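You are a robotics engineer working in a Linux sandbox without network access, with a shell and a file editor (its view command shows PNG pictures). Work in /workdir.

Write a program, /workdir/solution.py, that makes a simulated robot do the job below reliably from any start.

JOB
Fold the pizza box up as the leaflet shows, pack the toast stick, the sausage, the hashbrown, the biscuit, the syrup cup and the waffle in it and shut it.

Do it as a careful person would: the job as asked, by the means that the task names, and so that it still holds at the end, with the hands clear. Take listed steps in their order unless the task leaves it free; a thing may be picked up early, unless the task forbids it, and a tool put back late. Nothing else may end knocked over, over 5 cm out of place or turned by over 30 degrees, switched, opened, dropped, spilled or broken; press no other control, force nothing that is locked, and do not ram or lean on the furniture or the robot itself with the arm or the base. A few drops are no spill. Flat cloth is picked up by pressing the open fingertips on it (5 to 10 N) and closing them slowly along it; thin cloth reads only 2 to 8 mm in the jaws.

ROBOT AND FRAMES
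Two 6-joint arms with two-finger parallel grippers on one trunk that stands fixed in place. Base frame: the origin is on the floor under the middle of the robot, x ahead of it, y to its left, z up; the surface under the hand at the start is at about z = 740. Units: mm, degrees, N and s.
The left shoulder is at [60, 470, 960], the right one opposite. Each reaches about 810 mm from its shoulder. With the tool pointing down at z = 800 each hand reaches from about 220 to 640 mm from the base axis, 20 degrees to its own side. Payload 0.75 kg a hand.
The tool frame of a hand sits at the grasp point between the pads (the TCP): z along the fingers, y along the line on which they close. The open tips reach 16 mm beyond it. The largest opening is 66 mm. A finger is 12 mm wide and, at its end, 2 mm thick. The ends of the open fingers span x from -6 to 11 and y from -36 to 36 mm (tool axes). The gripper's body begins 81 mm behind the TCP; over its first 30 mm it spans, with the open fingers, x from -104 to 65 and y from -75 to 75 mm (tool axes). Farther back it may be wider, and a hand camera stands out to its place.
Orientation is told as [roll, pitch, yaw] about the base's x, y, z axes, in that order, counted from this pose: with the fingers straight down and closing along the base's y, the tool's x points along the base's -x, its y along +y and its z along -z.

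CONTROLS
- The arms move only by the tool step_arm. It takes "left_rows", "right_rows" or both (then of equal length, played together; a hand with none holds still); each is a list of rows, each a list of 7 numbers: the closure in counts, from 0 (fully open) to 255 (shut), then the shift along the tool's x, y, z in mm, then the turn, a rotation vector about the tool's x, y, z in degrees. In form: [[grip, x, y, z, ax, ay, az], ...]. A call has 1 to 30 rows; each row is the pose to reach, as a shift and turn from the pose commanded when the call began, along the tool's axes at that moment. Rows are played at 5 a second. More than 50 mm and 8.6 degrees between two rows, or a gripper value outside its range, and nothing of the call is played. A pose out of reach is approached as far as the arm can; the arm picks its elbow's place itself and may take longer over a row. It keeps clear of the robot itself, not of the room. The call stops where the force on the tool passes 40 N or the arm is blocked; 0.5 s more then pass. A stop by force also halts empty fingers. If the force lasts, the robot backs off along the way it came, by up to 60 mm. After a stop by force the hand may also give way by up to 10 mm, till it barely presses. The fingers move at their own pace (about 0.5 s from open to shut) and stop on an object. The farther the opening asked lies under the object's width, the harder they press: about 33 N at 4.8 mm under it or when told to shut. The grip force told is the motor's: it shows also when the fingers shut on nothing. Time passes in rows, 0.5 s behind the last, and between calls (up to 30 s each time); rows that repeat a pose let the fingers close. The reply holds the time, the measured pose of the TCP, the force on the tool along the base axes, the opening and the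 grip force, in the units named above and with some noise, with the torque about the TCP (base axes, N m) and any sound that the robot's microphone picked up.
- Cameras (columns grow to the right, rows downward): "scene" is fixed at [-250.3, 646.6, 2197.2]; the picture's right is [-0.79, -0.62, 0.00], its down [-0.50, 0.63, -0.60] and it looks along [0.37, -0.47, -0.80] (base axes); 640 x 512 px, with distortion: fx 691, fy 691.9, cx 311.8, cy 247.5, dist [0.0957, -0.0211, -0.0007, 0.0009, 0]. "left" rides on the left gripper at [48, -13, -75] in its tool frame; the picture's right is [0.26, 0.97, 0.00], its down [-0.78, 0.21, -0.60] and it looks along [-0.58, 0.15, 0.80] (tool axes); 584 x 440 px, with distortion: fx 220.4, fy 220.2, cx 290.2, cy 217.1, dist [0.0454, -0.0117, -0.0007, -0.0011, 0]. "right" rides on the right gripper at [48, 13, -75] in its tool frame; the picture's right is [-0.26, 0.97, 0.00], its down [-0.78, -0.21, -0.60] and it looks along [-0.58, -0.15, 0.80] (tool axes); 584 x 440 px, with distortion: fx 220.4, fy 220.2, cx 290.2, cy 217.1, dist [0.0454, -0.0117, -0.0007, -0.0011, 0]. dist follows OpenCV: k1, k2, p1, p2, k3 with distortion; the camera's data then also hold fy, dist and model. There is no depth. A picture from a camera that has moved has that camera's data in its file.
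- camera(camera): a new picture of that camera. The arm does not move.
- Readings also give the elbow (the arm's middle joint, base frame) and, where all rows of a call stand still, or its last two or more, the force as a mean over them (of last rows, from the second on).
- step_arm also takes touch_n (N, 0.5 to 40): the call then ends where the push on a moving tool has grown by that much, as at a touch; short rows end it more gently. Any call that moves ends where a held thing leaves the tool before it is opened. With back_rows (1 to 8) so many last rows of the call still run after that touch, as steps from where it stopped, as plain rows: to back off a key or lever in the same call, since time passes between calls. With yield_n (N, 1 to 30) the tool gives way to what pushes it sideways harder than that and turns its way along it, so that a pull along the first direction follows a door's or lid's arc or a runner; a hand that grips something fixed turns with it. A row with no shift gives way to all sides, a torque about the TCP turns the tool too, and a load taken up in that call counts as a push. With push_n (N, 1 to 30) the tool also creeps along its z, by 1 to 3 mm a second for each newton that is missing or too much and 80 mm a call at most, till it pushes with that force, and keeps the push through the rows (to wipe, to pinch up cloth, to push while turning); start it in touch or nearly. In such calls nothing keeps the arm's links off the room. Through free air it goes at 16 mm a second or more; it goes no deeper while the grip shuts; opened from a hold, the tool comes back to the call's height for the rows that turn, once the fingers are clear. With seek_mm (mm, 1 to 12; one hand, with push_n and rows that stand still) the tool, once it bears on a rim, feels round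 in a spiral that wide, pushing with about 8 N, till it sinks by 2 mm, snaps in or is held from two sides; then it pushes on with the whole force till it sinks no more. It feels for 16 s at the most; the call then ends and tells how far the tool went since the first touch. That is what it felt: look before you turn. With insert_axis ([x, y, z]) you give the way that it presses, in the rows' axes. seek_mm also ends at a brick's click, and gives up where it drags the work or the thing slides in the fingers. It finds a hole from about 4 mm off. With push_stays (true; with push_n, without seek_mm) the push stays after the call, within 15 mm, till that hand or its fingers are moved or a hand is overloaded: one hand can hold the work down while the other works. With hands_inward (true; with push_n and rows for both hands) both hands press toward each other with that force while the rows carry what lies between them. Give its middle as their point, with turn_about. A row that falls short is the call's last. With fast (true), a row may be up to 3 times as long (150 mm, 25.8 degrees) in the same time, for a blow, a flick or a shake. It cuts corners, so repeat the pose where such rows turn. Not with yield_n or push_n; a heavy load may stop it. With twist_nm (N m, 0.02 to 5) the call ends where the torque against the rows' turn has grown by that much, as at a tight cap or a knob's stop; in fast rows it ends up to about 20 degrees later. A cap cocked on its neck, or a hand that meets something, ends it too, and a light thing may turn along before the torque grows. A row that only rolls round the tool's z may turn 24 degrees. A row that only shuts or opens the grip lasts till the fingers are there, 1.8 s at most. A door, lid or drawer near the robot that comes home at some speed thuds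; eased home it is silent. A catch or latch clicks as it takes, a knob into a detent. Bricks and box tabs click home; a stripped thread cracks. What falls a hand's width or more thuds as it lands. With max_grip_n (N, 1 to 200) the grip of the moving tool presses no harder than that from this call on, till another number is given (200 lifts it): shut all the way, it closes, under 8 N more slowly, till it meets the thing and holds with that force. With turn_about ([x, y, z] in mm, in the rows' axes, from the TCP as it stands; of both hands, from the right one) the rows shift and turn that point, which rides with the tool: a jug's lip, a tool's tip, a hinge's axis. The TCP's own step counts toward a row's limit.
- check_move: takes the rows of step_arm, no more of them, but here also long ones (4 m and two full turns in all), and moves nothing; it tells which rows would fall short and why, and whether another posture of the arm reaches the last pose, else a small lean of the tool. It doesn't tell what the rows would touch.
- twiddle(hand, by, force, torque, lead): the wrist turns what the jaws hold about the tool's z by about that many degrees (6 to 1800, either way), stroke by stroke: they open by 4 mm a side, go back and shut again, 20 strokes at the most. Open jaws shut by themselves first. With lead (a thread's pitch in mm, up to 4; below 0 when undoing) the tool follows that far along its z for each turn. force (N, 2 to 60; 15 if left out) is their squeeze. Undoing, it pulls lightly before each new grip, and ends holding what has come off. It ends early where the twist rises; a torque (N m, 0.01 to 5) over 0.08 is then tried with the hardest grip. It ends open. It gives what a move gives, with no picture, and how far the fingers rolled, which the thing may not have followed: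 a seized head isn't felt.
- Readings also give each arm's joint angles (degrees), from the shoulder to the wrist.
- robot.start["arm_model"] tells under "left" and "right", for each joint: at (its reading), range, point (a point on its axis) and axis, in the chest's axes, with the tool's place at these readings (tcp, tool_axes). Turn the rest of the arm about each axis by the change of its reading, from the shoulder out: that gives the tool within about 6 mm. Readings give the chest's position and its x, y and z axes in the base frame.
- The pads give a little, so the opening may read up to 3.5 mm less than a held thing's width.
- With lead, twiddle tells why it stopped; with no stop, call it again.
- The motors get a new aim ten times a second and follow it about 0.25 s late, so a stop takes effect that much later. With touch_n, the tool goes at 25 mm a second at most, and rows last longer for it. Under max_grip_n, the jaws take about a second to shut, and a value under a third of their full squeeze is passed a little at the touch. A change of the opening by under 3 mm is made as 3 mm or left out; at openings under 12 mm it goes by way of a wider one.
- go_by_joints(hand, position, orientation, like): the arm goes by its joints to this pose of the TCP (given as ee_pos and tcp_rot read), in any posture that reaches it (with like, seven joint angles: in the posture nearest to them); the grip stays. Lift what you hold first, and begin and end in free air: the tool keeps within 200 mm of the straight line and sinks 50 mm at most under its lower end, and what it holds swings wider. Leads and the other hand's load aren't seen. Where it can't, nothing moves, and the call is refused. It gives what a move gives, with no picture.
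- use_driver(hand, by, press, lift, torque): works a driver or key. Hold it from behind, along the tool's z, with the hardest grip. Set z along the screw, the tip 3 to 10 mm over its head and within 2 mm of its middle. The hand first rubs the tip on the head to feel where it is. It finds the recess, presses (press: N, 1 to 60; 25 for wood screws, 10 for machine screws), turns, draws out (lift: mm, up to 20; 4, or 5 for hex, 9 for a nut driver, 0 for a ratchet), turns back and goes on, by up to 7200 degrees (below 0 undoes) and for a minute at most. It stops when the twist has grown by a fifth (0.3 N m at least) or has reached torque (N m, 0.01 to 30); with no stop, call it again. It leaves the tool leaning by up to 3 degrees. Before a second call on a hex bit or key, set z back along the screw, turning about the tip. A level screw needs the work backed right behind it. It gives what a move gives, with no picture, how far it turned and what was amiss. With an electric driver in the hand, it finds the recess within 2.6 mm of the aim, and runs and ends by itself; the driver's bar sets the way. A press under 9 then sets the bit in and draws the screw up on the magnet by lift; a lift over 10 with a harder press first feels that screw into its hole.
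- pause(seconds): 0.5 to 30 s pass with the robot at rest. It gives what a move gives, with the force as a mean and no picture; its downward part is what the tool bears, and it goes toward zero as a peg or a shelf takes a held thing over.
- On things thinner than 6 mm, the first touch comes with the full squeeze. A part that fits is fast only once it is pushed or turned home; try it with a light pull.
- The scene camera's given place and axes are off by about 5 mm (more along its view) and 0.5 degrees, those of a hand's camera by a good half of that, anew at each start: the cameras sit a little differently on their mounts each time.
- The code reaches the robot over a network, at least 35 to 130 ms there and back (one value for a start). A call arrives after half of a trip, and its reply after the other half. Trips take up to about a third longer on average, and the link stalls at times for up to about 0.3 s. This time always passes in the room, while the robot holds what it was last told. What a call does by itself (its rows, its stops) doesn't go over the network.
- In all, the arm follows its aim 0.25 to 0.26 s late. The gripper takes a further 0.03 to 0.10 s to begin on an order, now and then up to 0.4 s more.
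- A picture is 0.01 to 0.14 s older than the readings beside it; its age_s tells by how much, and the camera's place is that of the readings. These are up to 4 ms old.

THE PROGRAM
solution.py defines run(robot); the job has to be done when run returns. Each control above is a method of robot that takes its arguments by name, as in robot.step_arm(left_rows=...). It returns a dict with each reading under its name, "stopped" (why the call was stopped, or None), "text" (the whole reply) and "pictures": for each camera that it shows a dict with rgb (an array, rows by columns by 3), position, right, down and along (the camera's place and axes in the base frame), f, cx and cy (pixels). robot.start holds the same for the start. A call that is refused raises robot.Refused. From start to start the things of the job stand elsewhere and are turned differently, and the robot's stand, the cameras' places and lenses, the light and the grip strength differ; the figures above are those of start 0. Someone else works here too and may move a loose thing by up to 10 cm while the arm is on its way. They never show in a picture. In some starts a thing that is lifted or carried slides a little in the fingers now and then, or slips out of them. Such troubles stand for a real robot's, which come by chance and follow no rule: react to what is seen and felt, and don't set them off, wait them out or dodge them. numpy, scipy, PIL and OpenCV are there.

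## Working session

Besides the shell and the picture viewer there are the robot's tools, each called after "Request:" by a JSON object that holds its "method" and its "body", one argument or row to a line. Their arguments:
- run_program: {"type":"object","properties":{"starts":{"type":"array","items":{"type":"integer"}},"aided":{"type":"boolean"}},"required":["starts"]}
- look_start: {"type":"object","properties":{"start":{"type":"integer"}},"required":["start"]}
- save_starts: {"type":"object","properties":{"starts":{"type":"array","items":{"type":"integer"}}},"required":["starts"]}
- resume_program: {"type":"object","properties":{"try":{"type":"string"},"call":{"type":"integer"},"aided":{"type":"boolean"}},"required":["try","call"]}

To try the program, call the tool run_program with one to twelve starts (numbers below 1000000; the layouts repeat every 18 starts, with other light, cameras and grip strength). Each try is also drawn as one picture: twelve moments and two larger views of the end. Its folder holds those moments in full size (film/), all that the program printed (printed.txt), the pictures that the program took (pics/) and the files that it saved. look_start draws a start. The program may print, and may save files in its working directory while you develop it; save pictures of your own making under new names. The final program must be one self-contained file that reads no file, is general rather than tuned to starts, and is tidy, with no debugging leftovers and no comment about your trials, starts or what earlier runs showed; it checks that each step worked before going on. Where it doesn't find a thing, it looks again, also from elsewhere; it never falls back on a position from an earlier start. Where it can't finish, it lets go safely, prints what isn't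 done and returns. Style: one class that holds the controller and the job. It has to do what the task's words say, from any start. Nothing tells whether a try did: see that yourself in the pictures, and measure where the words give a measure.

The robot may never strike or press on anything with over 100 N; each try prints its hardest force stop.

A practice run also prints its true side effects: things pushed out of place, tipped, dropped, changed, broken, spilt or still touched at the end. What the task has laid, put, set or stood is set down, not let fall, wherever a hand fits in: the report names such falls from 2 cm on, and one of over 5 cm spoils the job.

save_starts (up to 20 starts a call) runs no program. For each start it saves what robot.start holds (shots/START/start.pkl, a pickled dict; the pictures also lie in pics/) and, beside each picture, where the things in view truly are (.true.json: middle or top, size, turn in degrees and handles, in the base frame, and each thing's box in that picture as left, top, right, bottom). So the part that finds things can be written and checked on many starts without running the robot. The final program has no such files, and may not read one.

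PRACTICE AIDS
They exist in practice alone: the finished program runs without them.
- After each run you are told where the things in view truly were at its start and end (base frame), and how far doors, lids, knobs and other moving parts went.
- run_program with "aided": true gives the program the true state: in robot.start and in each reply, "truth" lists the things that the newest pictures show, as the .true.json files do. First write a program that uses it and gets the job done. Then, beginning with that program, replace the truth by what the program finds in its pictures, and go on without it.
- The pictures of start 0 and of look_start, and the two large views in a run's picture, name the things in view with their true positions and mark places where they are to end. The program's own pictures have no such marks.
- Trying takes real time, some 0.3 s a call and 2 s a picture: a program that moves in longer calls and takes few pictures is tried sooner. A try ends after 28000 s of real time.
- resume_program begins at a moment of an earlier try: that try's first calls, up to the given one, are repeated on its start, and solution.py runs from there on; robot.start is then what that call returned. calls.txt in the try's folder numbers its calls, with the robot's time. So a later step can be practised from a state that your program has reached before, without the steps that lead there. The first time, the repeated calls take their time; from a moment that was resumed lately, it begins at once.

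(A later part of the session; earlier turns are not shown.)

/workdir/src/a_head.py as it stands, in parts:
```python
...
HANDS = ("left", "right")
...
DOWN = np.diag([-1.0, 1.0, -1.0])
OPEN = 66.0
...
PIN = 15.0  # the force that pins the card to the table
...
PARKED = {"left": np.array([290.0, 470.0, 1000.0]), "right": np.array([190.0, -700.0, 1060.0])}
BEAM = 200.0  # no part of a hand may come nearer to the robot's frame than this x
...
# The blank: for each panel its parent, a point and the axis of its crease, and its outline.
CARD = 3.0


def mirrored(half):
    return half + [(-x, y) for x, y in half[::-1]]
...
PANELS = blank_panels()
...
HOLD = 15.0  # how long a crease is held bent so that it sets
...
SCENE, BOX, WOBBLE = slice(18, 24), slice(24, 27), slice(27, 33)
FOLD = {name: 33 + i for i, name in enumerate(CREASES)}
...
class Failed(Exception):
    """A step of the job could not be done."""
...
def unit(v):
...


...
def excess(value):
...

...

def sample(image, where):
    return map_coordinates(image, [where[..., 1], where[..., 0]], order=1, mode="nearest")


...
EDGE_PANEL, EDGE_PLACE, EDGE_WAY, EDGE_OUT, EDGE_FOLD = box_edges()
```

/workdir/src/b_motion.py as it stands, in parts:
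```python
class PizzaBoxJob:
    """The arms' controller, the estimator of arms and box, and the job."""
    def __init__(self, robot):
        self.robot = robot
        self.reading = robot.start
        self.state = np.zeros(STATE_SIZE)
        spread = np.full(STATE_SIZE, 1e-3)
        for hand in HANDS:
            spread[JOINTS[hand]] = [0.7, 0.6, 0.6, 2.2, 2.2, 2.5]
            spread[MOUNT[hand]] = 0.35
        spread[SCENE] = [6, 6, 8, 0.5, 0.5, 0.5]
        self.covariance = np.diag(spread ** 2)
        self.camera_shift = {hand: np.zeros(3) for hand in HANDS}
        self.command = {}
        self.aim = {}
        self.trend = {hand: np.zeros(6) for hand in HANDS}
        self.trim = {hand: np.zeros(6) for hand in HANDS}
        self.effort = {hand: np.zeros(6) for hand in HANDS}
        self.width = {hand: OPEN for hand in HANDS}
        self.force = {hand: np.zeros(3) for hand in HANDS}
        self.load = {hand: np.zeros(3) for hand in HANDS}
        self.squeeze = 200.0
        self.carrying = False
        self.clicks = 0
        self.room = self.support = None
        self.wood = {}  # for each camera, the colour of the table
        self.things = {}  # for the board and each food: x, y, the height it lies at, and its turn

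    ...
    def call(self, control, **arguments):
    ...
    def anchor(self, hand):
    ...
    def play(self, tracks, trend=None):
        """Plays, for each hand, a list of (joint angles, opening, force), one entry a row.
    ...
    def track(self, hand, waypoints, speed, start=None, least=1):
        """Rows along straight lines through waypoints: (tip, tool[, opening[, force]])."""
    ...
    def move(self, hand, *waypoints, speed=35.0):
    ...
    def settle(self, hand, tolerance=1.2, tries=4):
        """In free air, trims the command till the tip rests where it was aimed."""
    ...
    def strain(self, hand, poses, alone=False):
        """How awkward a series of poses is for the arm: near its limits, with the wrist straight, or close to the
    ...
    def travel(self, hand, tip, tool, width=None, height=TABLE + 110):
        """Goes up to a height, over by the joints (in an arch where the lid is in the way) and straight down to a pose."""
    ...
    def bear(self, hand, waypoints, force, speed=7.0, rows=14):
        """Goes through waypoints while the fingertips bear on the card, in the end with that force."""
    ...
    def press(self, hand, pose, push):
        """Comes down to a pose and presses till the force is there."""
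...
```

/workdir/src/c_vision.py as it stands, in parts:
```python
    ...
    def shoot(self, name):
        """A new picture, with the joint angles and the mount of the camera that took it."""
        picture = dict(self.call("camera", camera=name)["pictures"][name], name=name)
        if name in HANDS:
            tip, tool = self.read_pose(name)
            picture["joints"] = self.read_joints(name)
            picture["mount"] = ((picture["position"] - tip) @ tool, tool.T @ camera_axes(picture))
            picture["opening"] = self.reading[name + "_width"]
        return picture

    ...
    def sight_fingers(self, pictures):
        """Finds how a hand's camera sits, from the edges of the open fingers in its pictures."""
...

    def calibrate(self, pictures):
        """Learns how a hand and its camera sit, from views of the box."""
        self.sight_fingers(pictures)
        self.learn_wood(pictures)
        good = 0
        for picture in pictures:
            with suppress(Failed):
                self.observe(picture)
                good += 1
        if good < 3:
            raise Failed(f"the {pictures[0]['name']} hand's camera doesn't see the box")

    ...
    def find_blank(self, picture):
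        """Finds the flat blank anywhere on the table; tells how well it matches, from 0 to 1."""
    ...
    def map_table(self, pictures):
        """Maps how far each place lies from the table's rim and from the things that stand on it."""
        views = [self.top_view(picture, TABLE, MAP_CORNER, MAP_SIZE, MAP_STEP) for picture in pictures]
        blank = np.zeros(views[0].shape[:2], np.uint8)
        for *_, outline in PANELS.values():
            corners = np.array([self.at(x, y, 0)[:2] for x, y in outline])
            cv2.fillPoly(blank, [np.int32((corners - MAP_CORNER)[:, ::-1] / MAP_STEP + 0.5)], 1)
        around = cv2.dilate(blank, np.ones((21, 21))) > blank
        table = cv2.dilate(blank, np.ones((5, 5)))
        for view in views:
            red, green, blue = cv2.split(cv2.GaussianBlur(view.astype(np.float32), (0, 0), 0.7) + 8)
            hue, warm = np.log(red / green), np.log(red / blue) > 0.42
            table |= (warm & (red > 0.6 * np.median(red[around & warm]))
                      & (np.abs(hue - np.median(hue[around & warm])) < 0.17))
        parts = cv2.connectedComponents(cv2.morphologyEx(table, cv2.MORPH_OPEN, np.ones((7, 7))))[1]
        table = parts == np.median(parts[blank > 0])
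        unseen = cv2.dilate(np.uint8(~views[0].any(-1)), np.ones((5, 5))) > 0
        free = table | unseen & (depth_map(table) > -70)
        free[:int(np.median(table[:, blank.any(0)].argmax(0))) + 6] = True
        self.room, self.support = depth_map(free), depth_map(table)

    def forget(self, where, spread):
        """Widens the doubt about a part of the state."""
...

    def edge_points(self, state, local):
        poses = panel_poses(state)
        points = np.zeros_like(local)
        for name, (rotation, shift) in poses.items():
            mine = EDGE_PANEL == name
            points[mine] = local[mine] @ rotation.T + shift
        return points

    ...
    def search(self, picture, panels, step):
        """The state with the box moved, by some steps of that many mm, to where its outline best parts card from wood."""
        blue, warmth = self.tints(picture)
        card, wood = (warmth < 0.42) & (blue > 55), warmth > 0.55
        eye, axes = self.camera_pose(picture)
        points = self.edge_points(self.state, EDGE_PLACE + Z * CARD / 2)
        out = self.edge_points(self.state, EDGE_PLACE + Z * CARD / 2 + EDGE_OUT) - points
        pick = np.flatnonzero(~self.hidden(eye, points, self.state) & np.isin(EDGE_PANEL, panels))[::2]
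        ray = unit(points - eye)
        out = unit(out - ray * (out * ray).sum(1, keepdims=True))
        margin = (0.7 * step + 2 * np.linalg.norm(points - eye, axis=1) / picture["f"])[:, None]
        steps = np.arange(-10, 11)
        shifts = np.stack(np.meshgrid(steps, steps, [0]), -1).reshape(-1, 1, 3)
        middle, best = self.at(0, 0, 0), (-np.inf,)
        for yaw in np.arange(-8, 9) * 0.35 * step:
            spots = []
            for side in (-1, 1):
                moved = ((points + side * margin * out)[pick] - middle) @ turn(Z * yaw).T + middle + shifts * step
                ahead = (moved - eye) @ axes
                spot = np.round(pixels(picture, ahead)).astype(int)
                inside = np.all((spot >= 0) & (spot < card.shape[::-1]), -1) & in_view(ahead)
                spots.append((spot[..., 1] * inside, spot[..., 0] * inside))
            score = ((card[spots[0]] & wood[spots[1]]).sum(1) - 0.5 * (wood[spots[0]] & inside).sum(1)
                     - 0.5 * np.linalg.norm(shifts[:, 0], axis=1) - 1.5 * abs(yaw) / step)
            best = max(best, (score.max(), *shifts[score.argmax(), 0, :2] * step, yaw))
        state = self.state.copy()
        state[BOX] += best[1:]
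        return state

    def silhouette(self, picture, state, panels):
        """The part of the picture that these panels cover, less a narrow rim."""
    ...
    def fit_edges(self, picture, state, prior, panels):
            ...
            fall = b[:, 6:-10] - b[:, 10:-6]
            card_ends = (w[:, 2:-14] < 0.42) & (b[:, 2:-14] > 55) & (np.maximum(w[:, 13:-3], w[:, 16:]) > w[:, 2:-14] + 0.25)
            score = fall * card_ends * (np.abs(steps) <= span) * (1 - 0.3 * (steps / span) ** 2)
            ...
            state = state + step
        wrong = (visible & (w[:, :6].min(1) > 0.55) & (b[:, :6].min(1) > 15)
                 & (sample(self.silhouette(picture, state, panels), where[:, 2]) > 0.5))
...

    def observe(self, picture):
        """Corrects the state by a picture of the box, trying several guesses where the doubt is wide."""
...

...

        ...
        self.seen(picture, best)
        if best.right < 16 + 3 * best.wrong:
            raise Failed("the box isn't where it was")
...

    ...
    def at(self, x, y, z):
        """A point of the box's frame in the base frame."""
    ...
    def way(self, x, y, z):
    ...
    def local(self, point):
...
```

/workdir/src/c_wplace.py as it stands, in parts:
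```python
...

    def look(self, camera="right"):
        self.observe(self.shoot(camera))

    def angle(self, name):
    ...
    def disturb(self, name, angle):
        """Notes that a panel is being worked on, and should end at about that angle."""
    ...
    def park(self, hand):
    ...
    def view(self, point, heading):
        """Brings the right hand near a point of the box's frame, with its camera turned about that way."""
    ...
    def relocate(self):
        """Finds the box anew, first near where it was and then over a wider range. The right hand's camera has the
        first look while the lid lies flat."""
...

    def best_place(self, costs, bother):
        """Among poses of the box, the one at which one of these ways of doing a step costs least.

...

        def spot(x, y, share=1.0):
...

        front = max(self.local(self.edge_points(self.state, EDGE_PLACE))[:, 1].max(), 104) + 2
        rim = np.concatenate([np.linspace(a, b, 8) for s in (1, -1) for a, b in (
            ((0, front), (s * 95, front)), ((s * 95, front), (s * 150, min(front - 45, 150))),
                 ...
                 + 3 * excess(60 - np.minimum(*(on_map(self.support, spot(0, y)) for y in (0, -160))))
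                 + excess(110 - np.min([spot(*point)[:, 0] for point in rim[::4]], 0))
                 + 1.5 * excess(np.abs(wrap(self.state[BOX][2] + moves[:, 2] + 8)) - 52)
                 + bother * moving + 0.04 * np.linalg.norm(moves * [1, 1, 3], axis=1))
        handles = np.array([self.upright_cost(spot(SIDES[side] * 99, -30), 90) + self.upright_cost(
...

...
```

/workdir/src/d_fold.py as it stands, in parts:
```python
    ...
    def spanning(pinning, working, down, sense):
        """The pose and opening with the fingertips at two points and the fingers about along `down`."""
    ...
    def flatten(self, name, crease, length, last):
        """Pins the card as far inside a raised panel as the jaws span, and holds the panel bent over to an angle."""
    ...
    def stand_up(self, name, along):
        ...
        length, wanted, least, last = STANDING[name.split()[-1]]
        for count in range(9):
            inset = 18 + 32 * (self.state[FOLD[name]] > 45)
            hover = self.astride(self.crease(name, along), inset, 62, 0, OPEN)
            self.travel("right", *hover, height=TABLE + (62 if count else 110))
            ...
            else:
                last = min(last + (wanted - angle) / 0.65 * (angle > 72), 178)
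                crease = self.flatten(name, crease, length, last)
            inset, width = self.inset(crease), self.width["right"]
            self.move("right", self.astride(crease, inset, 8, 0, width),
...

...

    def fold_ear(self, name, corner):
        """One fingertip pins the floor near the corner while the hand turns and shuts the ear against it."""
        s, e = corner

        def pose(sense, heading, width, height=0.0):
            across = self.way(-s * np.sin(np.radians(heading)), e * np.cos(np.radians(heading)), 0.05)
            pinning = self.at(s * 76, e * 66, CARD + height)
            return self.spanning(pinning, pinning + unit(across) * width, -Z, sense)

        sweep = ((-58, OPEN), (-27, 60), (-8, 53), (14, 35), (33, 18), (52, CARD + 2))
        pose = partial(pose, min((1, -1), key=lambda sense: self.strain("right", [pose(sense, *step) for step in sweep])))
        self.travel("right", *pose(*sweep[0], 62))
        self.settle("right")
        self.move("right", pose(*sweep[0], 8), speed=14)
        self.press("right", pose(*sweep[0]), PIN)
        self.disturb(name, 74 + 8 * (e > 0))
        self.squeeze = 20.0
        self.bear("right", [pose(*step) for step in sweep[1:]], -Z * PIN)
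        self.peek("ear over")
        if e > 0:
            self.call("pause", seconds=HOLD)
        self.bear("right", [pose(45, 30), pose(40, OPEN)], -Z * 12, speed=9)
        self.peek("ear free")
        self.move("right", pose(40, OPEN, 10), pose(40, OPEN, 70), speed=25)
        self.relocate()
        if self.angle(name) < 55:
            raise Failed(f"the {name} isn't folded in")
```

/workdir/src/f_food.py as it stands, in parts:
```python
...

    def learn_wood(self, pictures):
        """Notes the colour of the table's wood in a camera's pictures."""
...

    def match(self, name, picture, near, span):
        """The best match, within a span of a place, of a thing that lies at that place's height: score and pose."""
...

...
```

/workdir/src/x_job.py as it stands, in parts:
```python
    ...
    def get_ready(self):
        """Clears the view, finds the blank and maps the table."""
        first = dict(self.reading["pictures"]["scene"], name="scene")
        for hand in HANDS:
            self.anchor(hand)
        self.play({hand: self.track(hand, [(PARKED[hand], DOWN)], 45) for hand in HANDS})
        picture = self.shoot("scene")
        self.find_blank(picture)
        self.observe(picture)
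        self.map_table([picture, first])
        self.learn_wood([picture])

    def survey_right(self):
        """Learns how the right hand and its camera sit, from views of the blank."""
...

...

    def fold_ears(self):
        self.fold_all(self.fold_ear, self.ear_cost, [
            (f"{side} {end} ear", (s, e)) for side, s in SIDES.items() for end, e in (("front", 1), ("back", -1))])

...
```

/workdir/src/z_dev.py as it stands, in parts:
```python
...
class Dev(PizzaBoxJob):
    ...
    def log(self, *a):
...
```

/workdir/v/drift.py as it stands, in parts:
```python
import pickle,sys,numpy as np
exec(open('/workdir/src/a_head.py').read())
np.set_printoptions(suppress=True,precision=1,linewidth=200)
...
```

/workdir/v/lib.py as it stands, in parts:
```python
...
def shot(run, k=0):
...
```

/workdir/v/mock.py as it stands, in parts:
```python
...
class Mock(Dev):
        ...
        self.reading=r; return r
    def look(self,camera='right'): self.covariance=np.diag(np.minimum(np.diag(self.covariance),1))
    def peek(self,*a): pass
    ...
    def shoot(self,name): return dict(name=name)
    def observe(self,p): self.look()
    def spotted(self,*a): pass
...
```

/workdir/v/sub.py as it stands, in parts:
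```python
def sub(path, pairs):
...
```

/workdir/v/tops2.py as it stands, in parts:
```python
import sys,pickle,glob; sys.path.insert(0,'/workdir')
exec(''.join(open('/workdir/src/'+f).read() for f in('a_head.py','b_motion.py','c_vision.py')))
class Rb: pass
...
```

```bash
cd /workdir && cat > /tmp/ed.py <<'E'
exec(open('/workdir/v/sub.py').read())
sub('b_motion.py',[("        self.wood = {}  #","        self.gains = {}  # for each camera, its white balance\n        self.wood = {}  #")])
sub('c_vision.py',[
("""        picture = dict(self.call("camera", camera=name)["pictures"][name], name=name)
""","""        picture = dict(self.call("camera", camera=name)["pictures"][name], name=name)
        picture["rgb"] = tinted(picture["rgb"], self.gains.get(name, 1))
"""),
("""    def calibrate(self, pictures):
        \"\"\"Learns how a hand and its camera sit, from views of the box.\"\"\"
        self.sight_fingers(pictures)
        self.learn_wood(pictures)
""","""    def learn_colours(self, pictures):
        \"\"\"Balances a camera's white on the card, in these pictures too, and notes the colour of the table's wood.\"\"\"
        name = pictures[0]["name"]
        card = np.concatenate([p["rgb"][self.silhouette(p, self.state, PANELS) > 0] for p in pictures]).astype(float)
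        card = card[(card.min(1) > 70) & (card.max(1) < 250) & (card[:, 0] < 1.6 * card[:, 2])]
        if len(card) < 500:
            raise Failed(f"the {name} camera doesn't see the box")
        gains = CARD_COLOUR * np.median(card[:, 1:2] / card, 0)
        self.gains[name] = self.gains.get(name, 1) * gains
        for picture in pictures:
            picture["rgb"] = tinted(picture["rgb"], gains)
        colours = np.array([self.colours(picture["rgb"], 1.5) for picture in pictures])
        wooden = (colours[..., 0] > 0.25) & (colours[..., 1] > 0.3) & (colours[..., 2] > np.log(50))
        self.wood[name] = np.median(colours[wooden], 0)

    def calibrate(self, pictures):
        \"\"\"Learns how a hand and its camera sit, from views of the box.\"\"\"
        self.sight_fingers(pictures)
        self.learn_colours(pictures)
"""),
("card, wood = (warmth < 0.42) & (blue > 55), warmth > 0.55","card, wood = (warmth < PALE) & (blue > 55), warmth > WARM"),
("(w[:, 2:-14] < 0.42)","(w[:, 2:-14] < PALE)"),("(w[:, :6].min(1) > 0.55)","(w[:, :6].min(1) > WARM)"),
("    def observe(self, picture):","    def observe(self, picture, least=16):"),
("best.right < 16 + 3","best.right < least + 3"),
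("np.log(red / blue) > 0.42","np.log(red / blue) > PALE"),
])
sub('a_head.py',[("CARD = 3.0\n","""CARD = 3.0
CARD_COLOUR = np.array([1.07, 1.0, 0.95])
PALE, WARM = 0.39, 0.5  # the log of red over blue is under the one on card and over the other on wood
"""),
("def sample(image, where):","""def tinted(rgb, gains):
    return np.uint8(np.clip(rgb * np.float32(gains) + 0.5, 0, 255))


def sample(image, where):""")])
sub('f_food.py',[(("    def learn_wood(","    def match("),"")])
sub('x_job.py',[(("        first = dict(","    def survey_right"),'''        first = dict(self.reading["pictures"]["scene"], name="scene")
        for hand in HANDS:
            self.anchor(hand)
        self.play({hand: self.track(hand, [(PARKED[hand], DOWN)], 45) for hand in HANDS})
        picture = self.shoot("scene")
        self.find_blank(picture)
        self.learn_colours([picture])
        self.observe(picture)
        self.map_table([picture, dict(first, rgb=tinted(first["rgb"], self.gains["scene"]))])

'''),
("    def fold_ears(self):\n","    def fold_ears(self):\n        self.relocate()\n")])
sub('c_wplace.py',[
("""    def look(self, camera="right"):
        self.observe(self.shoot(camera))
""","""    def look(self, camera="right", least=16):
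        self.observe(self.shoot(camera), least)
"""),
(('        """Finds the box anew, first near','    def best_place'),'''        """Finds the box anew. The right hand's camera has the first look while the lid lies flat."""
        flat = self.state[FOLD["back"]] < 15
        self.park("left")
        self.forget(BOX, [40, 40, 12])
        for camera in ("right", "scene")[::1 if flat else -1]:
            if camera == "scene":
                self.park("right")
            else:
                self.view((10, -80, 210 if flat else 260), 0)
            with suppress(Failed):
                return self.look(camera, least=55)
        raise Failed("the box can't be found")

'''),
("""        front = max(self.local(self.edge_points(self.state, EDGE_PLACE))[:, 1].max(), 104) + 2
""","""        edges = self.local(self.edge_points(self.state, EDGE_PLACE))
        front, standing = max(edges[:, 1].max(), 104) + 2, edges[edges[:, 2] > 15][::6, :2]
"""),
("""                 + excess(110 - np.min([spot(*point)[:, 0] for point in rim[::4]], 0))
""","""                 + excess(110 - np.min([spot(*point)[:, 0] for point in rim[::4]], 0))
                 + 3 * excess(BEAM - 15 - np.min([spot(*point)[:, 0] for point in [(0, 0), *standing]], 0))
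""")])
sub('d_fold.py',[
("""        for count in range(9):
            inset = 18 + 32 * (self.state[FOLD[name]] > 45)
""","""        bent = False
        for count in range(9):
            inset = 18 + 1.3 * excess(self.state[FOLD[name]] - 38)  # so that the camera sees the panel's inner face
"""),
("""                last = min(last + (wanted - angle) / 0.65 * (angle > 72), 178)
                crease = self.flatten(name, crease, length, last)
""","""                last = min(last + bent * min((wanted - angle) / 0.65, 12), 175)
                crease, bent = self.flatten(name, crease, length, last), True
"""),
(("    def fold_ear(",None),'''    def fold_ear(self, name, corner):
        """One fingertip pins the floor near the corner while the hand turns and shuts the ear against it.

        The other fingertip leads its finger: a push at the ear's top would lean the wall in and run the ear aground.
        """
        s, e = corner

        def pose(sense, heading, width, height=0.0):
            cos, sin = np.cos(np.radians(heading)), np.sin(np.radians(heading))
            pinning = self.at(s * 76, e * 66, CARD + height)
            lead = np.interp(heading, [-20, 25], [0.24, 0]) * self.way(-s * cos, -e * sin, 0)
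            return self.spanning(pinning, pinning + unit(self.way(-s * sin, e * cos, 0.07)) * width, lead - Z, sense)

        sweep = ((-58, OPEN), (-27, 60), (-8, 53), (14, 35), (33, 18), (52, CARD + 2))
        pose = partial(pose, min((1, -1), key=lambda sense: self.strain("right", [pose(sense, *step) for step in sweep])))
        self.travel("right", *pose(*sweep[0], 62))
        self.settle("right", tries=2)
        self.move("right", pose(*sweep[0], 8), speed=14)
        self.press("right", pose(*sweep[0]), PIN + 3)
        self.disturb(name, 74 + 8 * (e > 0))
        self.state[FOLD[PANELS[name][0]]], yaw = 77, self.state[BOX][2]
        self.squeeze = 20.0
        self.bear("right", [pose(*step) for step in sweep[1:]], -Z * (PIN + 3))
        self.peek("ear over")
        if e > 0:
            self.call("pause", seconds=HOLD)
        self.bear("right", [pose(45, 30), pose(40, OPEN)], -Z * 12, speed=9)
        self.peek("ear free")
        self.move("right", pose(40, OPEN, 10), pose(40, OPEN, 70), speed=25)
        self.relocate()
        if self.state[FOLD[name]] < 50 or abs(self.state[BOX][2] - yaw) > 8:
            raise Failed(f"the {name} isn't folded in")
        self.assume(name, 74 + 8 * (e > 0), 4)
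''')])
sub('c_vision.py',[("    def edge_points(self","""    def assume(self, name, angle, spread):
        \"\"\"Takes a fold to be at an angle, whatever was thought of it.\"\"\"
        self.covariance[FOLD[name], :] = self.covariance[:, FOLD[name]] = 0
        self.state[FOLD[name]] = angle
        self.forget(FOLD[name], spread)

    def edge_points(self""")])
E
python3 /tmp/ed.py; sed -i "s/def look(self,camera='right'):/def look(self,camera='right',least=0):/; s/def observe(self,p): /def observe(self,p,*a): /" v/mock.py
cat > v/t11.py <<'E'
exec(open('/workdir/v/lib.py').read())
import time
PizzaBoxJob.seen=lambda s,p,f: setattr(s,'fit',f)
for d in sorted(glob.glob('runs/074_*')):
    j,pic,truth=shot(d[5:],0); j.state[BOX]=0; sc=j.find_blank(pic); j.learn_colours([pic]); j.observe(pic); f=j.fit
    pics=[shot(d[5:],k)[1] for k in range(1,6)]; j.calibrate(pics)
    print(d[-3:],round(sc,2),f.right,f.wrong,j.gains['scene'],j.wood['scene'],j.gains['right'],j.wood['right'],j.fit.right,j.fit.wrong)
    if d.endswith('200'): G=j.gains
for k in ('0166','0168'):
    j,pic,truth=shot('074_start200',k); pic['rgb']=tinted(pic['rgb'],G[pic['name']]); j.forget(BOX,[40,40,12]); j.state[FOLD['near']]=77; t=time.time()
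    try: j.observe(pic,55)
    except Failed as e: print(e)
    print(j.fit.right,j.fit.wrong,j.fit.state[BOX],truth['pizza box']['centre'],truth['pizza box']['yaw'],j.fit.state[FOLD['near front ear']],round(time.time()-t,1))
E
python3 v/t11.py
```

```text
198 0.79 287 0 [1.05 1.   0.98] [0.4  0.46 4.46] [1.06 1.   0.96] [0.35 0.4  4.5 ] 176 0
199 0.9 314 0 [0.97 1.   1.01] [0.36 0.39 4.49] [0.97 1.   1.03] [0.35 0.37 4.67] 176 0
200 0.54 324 0 [1.1  1.   0.95] [0.39 0.4  4.41] [1.04 1.   0.98] [0.35 0.38 4.61] 140 0
202 0.93 334 0 [0.97 1.   1.01] [0.43 0.5  4.35] [1.05 1.   0.94] [0.38 0.41 4.48] 144 0
203 0.91 352 0 [0.96 1.   1.08] [0.37 0.43 4.35] [0.97 1.   1.06] [0.36 0.4  4.39] 196 0
204 0.86 331 0 [1.04 1.   0.99] [0.38 0.43 4.46] [1.07 1.   0.96] [0.36 0.41 4.52] 181 0
205 0.91 349 0 [1.03 1.   1.02] [0.39 0.44 4.41] [1.02 1.   1.03] [0.37 0.42 4.54] 165 0
206 0.88 313 0 [1.02 1.   1.01] [0.42 0.5  4.35] [1.11 1.   0.96] [0.35 0.39 4.62] 200 0
207 0.9 346 0 [0.97 1.   1.1 ] [0.38 0.46 4.52] [0.95 1.   1.05] [0.35 0.4  4.67] 190 0
209 0.91 350 0 [1.04 1.   1.01] [0.37 0.42 4.51] [1.   1.   1.03] [0.35 0.38 4.43] 178 0
211 0.91 355 0 [1.   1.   1.04] [0.39 0.44 4.66] [1.03 1.   1.  ] [0.35 0.38 4.69] 193 0
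214 0.74 262 0 [1.08 1.   0.94] [0.37 0.41 4.67] [0.95 1.   1.  ] [0.35 0.38 4.61] 150 0
105 0 [ 347.93 -309.33  -43.33] [349.0, -309.0, 741.0] 137.0 82.0 2.1
the box isn't where it was
123 41 [ 349.07 -309.41  -43.42] [349.0, -309.0, 742.0] 137.0 0.0425885191802038 2.1
```

```bash
cd /workdir; ls src v exp | head -150; wc -l src/*.py; cat mk.sh; cat v/g6.py
```

```text
exp:
common.py
e1.py
e10.py
e11.py
e12.py
e13.py
e14.py
e15.py
e16.py
e17.py
e18.py
e19.py
e2.py
e20.py
e21.py
e22.py
e23.py
e24.py
e3.py
e4.py
e5.py
e6.py
e7.py
e8.py
e9.py
full.py

src:
a_head.py
b_motion.py
c_vision.py
c_wplace.py
d_fold.py
e_walls.py
f_food.py
x_job.py
z_dev.py

v:
a.png
arr.py
b.png
drift.py
dump.py
f1.py
f2.py
film.py
foodlabels.pkl
foods.pkl
g1.py
g2.py
g3.py
g4.py
g5.py
g6.py
g7.py
g8.py
geo.py
jerr.py
lay.py
lay2.py
lay3.py
lib.py
map.py
mock.py
mockall.py
mosaic.png
occ.py
ov.py
res.pkl
rows.py
scenes.pkl
scenes0.png
scenes1.png
scenes2.png
sub.py
t1.py
t10.py
t11.py
t2.py
t3.py
t4.py
t5.py
t6.py
t7.py
t8.py
t9.py
tops.py
tops2.py
tq.py
tq2.py
   319 src/a_head.py
   260 src/b_motion.py
   321 src/c_vision.py
   157 src/c_wplace.py
   273 src/d_fold.py
   317 src/e_walls.py
   286 src/f_food.py
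   100 src/x_job.py
   159 src/z_dev.py
  2192 total
#!/bin/bash
# usage: mk.sh experiment.py [resume mark files...]
cd /workdir
e=$1; shift
R="["; for m in "$@"; do R="$R'/workdir/$m',"; done; R="$R]"
{ cat src/[a-x]_*.py; echo; echo "RESUME = $R"; cat src/z_dev.py; echo; cat exp/common.py; echo; cat exp/$e; } > solution.py
python3 -m py_compile solution.py
for m in "$@"; do python3 -c "
import pickle;print('$m: resume at call',pickle.load(open('$m','rb'))['calls'])"; done
date
exec(open('/workdir/v/lib.py').read())
import os
data=pickle.load(open('/workdir/v/foods.pkl','rb')); L=pickle.load(open('/workdir/v/foodlabels.pkl','rb'))
items=[]
for i,n,c,yaw in L:
    k,p,t=data[i]; j=job_of({}); cam='scene' if p['name']=='scene' else 'hand'
    if cam=='scene' and data[i-1][0]==k: continue
    j.learn_wood([p]); items.append((n,cam,j,p,vec(*c,752),yaw))
wood={'right': vec(0.32, 0.4 , 4.4), 'left': vec(0.38, 0.4 , 4.55), 'scene': vec(0.35, 0.41, 4.38)}
for n,ks in {'sausage':'0702 0891 0912 0921 0941 0943 0950 0980 1001','syrup cup':'0952 1028 1048','toast stick':'0702 0722 0726 0941 0950','waffle':'1053 1104','biscuit':'0952 1053','hashbrown':'1038 0975 0980'}.items():
    for k in ks.split():
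        j,p,t=shot('070_start12',k); j.wood=wood
        items.append((n,'near',j,p,vec(*t[n]['centre'][:2],t[n]['foot_top_z'][0])+vec(-4,-4,0),t[n]['yaw']))
def ev(name):
    R={}
    for n,cam,j,p,c,yaw in items:
        if n!=name: continue
        near,span=(vec(470,20,752),380) if cam=='scene' else (c,125)
        s,pose=j.match(n,p,near,span); e=np.linalg.norm(pose[:2]-c[:2])
        q=dict(p); q['rgb']=p['rgb'].copy(); size=THINGS[n].size
        pts=np.array([vec(*c[:2],z)+turn(Z*yaw)@vec(a*(size[0]/2+5),b*(size[1]/2+5),0) for a in (1,-1) for b in (1,-1) for z in (c[2],c[2]+size[2])])
        cv2.fillConvexPoly(q['rgb'],cv2.convexHull(np.int32(j.project(p,pts))),(60,45,40))
        s2,p2=j.match(n,q,near,span)
        riv=max(j.match(o,p,pose,25)[0] for o in PACKING if o!=n); riv2=max(j.match(o,q,p2,25)[0] for o in PACKING if o!=n)
        R.setdefault(cam,[]).append((s,s2*(s2>riv2),e,s-riv))
    return ' | '.join(f"{k} {len(v)} s {np.min(v,0)[0]:.2f} {np.median(v,0)[0]:.2f} false {np.max(v,0)[1]:.2f} e {np.median(v,0)[2]:.0f} {np.max(v,0)[2]:.0f} lead {np.min(v,0)[3]:.2f}" for k,v in sorted(R.items()))
for name,tints in eval(sys.argv[1]).items():
    for tint in tints:
        if tint: THINGS[name]=THINGS[name]._replace(tint=tint)
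        print(name,THINGS[name].tint,ev(name),flush=True)
```

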